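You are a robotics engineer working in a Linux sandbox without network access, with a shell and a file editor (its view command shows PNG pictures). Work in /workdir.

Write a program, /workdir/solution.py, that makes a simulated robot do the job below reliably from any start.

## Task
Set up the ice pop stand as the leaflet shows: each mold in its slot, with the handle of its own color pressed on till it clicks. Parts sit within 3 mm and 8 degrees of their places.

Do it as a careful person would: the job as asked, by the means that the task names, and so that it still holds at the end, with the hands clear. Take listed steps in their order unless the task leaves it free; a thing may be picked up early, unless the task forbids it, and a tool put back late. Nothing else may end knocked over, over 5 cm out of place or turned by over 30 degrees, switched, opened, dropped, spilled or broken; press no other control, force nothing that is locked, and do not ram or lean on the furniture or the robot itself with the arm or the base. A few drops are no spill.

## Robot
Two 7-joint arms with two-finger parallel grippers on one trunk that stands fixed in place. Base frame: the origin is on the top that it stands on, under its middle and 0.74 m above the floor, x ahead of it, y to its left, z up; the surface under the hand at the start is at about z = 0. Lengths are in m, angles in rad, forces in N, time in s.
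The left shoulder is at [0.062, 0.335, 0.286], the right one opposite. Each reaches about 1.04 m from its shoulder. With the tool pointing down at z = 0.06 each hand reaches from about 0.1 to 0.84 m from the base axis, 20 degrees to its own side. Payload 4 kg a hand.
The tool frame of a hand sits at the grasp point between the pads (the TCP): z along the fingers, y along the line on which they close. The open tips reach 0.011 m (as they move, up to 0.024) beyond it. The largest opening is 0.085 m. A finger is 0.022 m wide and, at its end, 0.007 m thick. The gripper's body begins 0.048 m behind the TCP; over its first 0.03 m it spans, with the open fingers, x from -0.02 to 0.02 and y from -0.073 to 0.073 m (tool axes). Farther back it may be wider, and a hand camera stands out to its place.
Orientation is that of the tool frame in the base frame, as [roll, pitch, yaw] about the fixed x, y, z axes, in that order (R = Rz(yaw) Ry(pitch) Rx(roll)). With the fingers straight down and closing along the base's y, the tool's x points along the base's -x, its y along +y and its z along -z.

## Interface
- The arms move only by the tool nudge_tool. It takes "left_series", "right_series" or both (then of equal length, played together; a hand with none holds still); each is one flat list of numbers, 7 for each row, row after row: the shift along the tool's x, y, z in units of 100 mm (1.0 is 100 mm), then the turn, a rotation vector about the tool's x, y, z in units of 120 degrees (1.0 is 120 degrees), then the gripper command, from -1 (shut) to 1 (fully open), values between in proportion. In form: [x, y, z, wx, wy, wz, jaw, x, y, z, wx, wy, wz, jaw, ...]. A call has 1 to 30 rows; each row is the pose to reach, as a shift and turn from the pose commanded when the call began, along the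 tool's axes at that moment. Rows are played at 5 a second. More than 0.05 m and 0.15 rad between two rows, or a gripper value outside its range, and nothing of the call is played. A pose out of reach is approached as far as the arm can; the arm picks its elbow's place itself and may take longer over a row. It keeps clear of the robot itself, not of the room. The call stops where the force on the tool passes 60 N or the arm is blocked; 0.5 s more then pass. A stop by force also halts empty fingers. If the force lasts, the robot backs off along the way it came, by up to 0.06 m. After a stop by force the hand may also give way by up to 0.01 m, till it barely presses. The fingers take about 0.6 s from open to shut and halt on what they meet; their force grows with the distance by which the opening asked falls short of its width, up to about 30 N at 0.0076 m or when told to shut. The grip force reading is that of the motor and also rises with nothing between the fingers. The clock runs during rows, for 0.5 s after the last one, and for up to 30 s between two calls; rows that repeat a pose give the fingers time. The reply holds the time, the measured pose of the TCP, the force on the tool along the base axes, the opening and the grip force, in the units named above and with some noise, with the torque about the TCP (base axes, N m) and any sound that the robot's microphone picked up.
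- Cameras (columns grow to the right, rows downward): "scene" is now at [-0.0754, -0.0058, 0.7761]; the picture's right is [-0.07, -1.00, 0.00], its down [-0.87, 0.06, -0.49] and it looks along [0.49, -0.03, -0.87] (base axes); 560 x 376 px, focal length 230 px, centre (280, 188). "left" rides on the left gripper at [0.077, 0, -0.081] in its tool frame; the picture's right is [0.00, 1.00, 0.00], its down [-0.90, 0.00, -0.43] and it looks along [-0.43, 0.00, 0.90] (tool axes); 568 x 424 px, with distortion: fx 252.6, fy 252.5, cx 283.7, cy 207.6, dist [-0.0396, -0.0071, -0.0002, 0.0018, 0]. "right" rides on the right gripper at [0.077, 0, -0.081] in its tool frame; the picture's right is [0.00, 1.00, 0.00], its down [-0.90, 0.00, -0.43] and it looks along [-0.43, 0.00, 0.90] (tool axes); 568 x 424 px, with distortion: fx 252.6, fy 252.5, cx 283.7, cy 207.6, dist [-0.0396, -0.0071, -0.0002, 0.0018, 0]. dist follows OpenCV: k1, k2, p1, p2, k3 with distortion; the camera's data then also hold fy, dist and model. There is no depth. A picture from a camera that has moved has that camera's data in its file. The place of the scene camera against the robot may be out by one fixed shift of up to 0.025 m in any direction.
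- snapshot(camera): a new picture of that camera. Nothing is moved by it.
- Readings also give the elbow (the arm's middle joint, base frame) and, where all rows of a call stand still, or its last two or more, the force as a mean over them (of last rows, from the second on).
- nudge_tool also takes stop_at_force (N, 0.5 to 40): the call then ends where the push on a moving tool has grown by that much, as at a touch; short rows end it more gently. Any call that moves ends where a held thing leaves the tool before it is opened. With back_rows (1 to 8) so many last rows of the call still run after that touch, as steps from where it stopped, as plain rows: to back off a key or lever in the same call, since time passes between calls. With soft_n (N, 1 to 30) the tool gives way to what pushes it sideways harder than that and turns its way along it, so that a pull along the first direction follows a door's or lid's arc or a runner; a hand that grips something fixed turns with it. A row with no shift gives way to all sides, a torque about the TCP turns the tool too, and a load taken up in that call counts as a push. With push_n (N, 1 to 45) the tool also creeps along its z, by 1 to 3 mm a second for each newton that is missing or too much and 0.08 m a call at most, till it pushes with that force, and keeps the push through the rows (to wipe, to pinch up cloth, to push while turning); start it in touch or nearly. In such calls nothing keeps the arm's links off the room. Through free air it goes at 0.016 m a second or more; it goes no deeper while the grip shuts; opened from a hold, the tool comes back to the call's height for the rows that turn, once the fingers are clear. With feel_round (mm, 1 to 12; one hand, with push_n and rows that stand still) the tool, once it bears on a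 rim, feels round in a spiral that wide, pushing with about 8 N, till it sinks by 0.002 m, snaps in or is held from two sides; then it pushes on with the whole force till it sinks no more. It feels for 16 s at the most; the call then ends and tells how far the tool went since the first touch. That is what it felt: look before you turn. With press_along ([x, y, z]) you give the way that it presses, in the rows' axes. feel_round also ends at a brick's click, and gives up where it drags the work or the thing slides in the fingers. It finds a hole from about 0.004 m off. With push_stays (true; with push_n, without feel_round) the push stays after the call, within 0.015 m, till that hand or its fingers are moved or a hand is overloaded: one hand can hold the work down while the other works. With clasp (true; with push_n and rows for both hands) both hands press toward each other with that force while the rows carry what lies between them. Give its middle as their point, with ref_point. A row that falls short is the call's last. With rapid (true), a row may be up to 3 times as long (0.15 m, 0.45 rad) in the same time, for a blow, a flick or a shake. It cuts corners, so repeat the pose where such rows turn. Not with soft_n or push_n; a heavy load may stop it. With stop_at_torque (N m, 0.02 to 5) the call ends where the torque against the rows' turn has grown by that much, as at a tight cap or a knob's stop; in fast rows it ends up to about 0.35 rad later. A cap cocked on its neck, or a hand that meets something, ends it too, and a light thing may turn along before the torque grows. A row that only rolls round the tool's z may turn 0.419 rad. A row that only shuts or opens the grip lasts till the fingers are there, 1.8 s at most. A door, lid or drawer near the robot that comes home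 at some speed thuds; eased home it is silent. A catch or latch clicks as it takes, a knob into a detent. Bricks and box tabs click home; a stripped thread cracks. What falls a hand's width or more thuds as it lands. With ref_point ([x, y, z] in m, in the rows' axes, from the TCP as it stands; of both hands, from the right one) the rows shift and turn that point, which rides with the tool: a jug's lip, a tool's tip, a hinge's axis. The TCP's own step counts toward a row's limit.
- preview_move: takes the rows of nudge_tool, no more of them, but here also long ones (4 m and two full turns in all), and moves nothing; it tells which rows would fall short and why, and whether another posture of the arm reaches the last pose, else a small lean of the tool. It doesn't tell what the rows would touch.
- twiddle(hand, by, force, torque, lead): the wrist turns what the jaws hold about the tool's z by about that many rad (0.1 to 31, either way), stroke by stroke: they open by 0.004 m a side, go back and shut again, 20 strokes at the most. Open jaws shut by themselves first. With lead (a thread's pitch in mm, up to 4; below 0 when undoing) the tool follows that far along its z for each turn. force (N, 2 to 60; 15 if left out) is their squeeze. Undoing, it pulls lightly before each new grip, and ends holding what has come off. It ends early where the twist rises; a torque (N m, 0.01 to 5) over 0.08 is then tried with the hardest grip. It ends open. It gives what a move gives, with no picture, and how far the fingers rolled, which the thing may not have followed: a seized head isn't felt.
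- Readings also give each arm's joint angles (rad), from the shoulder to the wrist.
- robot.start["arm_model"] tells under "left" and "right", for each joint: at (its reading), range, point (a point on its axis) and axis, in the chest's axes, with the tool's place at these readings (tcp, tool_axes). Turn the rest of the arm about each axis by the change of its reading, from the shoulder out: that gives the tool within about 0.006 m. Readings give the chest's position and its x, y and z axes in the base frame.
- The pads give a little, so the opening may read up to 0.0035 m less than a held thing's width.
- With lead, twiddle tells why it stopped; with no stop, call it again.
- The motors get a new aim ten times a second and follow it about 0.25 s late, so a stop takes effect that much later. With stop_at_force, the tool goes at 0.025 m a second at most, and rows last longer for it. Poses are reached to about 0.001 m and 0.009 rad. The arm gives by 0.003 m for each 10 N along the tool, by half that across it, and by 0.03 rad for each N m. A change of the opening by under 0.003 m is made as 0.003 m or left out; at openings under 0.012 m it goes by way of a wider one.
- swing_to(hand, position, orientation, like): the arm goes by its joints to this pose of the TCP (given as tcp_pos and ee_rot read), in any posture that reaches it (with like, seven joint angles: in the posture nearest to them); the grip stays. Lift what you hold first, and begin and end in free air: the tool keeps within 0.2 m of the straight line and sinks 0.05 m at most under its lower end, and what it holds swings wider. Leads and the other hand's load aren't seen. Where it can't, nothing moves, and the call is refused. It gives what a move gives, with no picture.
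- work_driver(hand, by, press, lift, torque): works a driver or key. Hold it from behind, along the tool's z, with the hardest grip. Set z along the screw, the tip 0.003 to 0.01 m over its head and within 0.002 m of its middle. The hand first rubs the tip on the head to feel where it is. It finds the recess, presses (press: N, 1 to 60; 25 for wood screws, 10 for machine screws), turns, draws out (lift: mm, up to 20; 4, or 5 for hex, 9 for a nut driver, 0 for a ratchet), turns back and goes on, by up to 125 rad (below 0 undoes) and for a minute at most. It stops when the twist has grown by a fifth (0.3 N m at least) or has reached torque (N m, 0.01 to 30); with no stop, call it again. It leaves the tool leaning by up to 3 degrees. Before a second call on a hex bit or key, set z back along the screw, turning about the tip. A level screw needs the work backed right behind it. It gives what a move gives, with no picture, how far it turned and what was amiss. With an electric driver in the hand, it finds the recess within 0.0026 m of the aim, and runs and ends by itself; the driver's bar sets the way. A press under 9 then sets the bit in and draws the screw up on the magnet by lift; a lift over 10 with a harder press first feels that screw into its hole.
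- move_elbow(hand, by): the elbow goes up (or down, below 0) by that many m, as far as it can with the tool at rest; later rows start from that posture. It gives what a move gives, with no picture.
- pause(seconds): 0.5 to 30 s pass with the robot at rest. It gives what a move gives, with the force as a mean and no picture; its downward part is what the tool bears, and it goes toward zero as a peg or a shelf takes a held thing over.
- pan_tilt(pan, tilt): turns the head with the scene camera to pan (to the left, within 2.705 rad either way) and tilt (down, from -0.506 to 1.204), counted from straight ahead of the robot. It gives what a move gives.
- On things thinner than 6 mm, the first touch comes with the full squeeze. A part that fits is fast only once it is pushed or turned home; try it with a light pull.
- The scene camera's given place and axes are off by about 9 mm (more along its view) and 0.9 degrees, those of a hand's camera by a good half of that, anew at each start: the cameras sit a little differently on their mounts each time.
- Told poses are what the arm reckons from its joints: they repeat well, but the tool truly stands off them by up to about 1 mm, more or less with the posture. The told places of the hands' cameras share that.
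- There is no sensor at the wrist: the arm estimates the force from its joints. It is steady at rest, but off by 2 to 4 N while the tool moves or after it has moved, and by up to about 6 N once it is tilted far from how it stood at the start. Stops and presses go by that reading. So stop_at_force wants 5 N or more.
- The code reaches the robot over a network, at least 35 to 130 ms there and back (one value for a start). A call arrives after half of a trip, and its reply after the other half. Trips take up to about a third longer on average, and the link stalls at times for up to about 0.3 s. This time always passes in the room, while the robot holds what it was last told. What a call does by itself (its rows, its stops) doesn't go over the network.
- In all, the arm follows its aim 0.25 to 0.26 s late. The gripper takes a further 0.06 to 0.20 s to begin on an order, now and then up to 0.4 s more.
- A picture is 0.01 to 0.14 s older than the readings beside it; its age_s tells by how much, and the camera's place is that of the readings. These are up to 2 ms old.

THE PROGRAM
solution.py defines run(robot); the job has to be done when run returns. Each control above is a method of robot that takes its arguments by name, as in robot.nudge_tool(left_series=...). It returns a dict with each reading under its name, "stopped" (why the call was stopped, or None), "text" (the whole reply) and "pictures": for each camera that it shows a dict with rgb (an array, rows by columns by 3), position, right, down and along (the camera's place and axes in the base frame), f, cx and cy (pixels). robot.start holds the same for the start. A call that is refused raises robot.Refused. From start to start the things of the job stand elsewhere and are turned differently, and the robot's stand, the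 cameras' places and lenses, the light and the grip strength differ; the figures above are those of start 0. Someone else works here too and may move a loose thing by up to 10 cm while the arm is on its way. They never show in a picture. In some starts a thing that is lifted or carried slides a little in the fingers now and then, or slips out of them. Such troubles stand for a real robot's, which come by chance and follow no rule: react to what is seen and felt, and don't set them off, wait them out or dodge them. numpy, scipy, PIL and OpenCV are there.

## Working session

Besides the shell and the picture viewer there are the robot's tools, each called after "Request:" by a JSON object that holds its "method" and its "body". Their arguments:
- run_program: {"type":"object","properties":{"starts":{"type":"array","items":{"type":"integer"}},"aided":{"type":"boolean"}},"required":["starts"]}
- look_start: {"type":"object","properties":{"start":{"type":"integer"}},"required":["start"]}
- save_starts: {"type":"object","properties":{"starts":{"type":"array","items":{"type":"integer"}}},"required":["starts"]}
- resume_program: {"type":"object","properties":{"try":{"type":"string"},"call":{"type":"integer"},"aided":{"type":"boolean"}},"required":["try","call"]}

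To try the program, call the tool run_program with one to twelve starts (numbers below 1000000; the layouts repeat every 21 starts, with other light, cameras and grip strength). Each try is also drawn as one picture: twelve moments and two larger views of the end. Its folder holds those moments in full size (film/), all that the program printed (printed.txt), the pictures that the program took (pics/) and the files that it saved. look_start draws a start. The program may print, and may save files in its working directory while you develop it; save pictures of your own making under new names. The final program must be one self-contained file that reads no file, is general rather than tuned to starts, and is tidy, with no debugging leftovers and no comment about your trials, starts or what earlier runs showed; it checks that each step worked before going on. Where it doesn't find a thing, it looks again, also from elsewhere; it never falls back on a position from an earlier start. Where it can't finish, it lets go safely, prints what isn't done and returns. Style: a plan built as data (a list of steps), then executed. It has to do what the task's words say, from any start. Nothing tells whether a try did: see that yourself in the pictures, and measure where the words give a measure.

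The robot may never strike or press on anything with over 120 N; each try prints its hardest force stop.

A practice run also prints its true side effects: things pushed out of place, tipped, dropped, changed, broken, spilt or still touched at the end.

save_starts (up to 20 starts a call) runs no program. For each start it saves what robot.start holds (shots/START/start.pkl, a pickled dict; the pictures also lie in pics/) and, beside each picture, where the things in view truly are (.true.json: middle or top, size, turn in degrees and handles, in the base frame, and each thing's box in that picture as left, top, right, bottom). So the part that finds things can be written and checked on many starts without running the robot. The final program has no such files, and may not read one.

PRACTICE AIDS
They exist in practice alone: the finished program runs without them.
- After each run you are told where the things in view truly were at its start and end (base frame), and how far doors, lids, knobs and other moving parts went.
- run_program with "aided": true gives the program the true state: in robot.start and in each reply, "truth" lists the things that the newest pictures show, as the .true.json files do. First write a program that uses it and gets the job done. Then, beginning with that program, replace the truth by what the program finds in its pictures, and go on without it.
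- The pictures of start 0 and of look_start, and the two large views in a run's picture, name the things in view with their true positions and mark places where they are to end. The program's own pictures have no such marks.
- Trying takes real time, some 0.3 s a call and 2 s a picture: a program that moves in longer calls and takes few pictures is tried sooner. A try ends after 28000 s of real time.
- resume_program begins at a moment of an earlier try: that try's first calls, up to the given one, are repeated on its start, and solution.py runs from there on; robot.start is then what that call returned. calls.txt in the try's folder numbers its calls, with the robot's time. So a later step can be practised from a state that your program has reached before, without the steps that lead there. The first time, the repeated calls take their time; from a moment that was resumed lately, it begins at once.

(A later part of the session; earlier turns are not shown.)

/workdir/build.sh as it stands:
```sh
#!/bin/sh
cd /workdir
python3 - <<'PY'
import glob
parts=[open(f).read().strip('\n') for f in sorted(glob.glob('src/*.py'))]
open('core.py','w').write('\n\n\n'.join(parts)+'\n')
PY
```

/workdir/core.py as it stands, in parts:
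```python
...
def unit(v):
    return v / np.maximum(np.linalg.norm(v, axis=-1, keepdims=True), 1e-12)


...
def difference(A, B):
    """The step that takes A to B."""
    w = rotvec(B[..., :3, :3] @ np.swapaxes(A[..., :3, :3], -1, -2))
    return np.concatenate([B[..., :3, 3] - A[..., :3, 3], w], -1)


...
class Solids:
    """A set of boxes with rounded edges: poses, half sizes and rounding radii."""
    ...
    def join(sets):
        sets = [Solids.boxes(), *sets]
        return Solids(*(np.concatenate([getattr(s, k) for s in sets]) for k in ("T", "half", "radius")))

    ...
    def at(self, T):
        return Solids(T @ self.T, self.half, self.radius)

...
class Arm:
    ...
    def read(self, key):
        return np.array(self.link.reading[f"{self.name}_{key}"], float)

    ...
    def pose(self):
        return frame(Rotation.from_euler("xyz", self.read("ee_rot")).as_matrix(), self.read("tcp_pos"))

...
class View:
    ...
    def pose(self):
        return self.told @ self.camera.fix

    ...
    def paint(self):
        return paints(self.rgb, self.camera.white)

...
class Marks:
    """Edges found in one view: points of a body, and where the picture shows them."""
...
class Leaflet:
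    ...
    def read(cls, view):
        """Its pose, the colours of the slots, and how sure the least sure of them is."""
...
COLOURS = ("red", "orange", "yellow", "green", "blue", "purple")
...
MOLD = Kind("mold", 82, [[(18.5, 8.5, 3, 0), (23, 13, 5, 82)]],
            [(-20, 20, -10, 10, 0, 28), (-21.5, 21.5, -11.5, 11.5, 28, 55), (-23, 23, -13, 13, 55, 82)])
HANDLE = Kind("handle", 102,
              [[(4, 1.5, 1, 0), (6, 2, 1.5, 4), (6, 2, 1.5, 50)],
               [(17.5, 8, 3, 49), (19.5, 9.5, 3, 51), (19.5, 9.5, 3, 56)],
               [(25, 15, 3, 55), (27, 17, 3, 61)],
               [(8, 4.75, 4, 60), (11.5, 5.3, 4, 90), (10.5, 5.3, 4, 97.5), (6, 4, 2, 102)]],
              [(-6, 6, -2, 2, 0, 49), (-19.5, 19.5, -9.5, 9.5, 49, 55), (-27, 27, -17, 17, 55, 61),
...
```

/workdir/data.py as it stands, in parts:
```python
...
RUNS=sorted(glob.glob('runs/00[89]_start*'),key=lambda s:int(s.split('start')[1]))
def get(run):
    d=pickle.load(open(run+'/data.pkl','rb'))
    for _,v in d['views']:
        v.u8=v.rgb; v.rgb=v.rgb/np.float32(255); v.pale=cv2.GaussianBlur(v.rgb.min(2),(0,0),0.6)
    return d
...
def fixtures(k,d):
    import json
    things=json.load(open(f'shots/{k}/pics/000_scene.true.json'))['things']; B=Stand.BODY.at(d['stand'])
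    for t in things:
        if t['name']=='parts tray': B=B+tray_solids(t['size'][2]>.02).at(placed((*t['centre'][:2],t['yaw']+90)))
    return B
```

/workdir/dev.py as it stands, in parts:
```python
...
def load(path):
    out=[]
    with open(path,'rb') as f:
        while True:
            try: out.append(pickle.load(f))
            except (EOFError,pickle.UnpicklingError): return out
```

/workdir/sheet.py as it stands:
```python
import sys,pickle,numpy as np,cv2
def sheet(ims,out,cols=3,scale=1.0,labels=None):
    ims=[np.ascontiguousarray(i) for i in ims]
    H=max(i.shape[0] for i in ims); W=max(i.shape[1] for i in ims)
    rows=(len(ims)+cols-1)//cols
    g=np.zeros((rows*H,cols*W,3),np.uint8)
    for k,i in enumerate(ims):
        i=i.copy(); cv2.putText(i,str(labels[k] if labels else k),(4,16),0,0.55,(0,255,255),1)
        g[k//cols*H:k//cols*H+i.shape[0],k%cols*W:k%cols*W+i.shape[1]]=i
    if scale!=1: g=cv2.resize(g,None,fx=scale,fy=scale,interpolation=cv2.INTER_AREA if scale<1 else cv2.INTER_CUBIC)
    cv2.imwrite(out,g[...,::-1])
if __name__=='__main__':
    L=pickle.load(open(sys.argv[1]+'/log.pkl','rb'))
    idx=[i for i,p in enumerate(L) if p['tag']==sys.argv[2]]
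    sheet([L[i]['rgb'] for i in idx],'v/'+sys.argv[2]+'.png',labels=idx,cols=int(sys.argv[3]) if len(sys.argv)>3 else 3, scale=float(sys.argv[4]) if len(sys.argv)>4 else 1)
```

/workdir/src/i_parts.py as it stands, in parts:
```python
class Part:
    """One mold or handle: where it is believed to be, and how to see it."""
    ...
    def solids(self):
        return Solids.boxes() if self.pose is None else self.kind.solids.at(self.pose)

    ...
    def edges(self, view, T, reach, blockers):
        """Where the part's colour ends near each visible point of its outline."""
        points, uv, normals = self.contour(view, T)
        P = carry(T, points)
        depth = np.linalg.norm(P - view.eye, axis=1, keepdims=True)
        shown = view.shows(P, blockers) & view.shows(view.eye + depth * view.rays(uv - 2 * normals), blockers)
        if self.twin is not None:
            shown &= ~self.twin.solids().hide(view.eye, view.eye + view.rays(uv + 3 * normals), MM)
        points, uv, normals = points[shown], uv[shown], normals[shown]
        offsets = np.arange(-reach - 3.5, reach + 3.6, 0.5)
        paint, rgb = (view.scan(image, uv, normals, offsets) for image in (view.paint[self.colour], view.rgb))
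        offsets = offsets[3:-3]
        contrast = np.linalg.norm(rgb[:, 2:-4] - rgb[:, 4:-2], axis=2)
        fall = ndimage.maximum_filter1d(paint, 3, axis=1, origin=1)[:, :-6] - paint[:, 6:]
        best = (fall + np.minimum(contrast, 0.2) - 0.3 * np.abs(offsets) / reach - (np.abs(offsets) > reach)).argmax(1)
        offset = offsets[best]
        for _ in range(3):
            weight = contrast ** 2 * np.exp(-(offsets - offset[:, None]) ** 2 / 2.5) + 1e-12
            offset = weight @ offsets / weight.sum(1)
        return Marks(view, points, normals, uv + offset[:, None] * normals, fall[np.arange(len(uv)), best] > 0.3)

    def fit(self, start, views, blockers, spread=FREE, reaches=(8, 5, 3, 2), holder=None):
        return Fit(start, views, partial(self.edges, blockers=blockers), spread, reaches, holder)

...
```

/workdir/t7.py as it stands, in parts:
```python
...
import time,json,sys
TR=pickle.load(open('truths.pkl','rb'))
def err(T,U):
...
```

View /workdir/v/a.png

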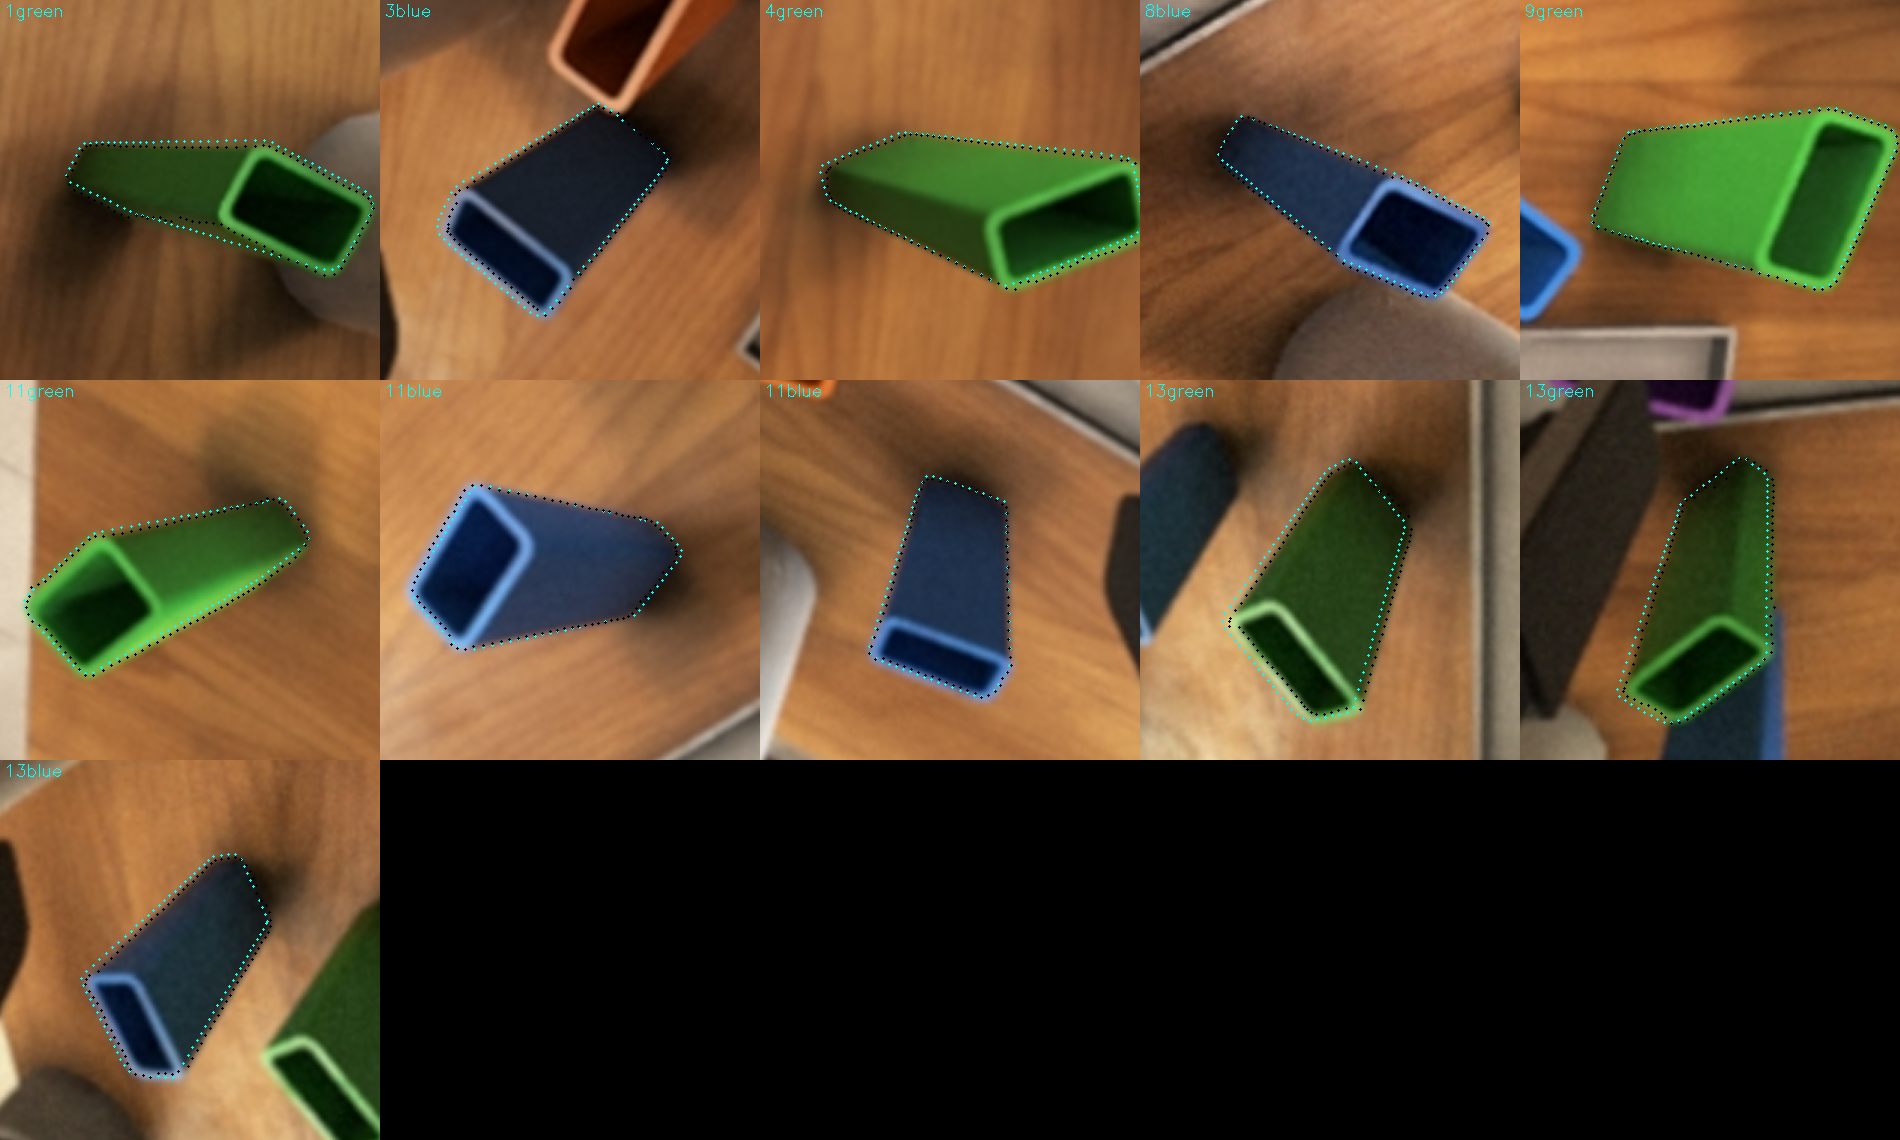

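```bash
cd /workdir; python3 - <<'E'
s=open('src/i_parts.py').read()
old=s[s.index('        offsets = offsets[3:-3]\n'):s.index('    def fit(self')]
new='''        offsets, rows = offsets[3:-3], np.arange(len(uv))
        slope = rgb[:, 2:-4] - rgb[:, 4:-2]
        fall = paint[:, :-6] - paint[:, 6:]
        best = (fall + np.minimum(np.linalg.norm(slope, axis=2), 0.2) - 0.3 * np.abs(offsets) / reach).argmax(1)
        contrast = np.maximum((slope * unit(rgb[rows, best + 1] - rgb[rows, best + 6])[:, None]).sum(2), 0)
        offset = offsets[best]
        for _ in range(2):
            weight = contrast ** 2 * np.exp(-(offsets - offset[:, None]) ** 2 / 2.5) + 1e-12
            offset = weight @ offsets / weight.sum(1)
        return Marks(view, points, normals, uv + offset[:, None] * normals, fall[rows, best] > 0.3)

'''
s=s.replace(old,new); open('src/i_parts.py','w').write(s)
E
./build.sh; cat > t8.py <<'E'
from data import *
TR=pickle.load(open('truths.pkl','rb')); R={'mold':[],'handle':[]}
for r in RUNS:
    k=int(r.split('start')[1]); d=get(r); B=fixtures(k,d)
    if k in(11,14): continue
    for n,c,T in TR[r]:
        p=Part(MOLD if n=='mold' else HANDLE,c); h='left' if n=='mold' else 'right'
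        O=B+Solids.join([(MOLD if m=='mold' else HANDLE).solids.at(U) for m,cc,U in TR[r] if U is not T])
        V=[v for t,v in d['views'] if t in('near','survey') and v.camera.name==h]
        f=p.fit(T,V,O); e=difference(T,f.pose); R[n].append(np.r_[e[:3]*1000,np.degrees(np.arccos(min(1,f.pose[:3,2]@T[:3,2]))),f.support,COLOURS.index(c)])
for n in R:
    A=np.array(R[n]); print(n,A.mean(0),A.std(0),np.abs(A).max(0),A[:,4].min())
    print([ (COLOURS[c][0],A[A[:,5]==c][:,[2,4]].mean(0)) for c in range(6)])
E
python3 t8.py
```

```text
mold [-0.16 -0.05  0.47  0.84  0.83  2.48] [0.9  1.04 1.06 0.69 0.11 1.71] [2.67 3.39 4.05 3.35 0.98 5.  ] 0.5065217391304347
[('r', array([0.39, 0.85])), ('o', array([-0.47,  0.81])), ('y', array([1.17, 0.81])), ('g', array([0.59, 0.83])), ('b', array([0.25, 0.86])), ('p', array([0.88, 0.86]))]
handle [0.07 0.12 0.48 0.65 0.89 2.5 ] [0.73 0.55 1.38 0.83 0.1  1.71] [ 1.97  1.32 10.59  7.06  0.96  5.  ] 0.09864603481624758
[('r', array([0.54, 0.93])), ('o', array([0.77, 0.87])), ('y', array([0.82, 0.9 ])), ('g', array([0.45, 0.88])), ('b', array([0.56, 0.92])), ('p', array([-0.26,  0.83]))]
```

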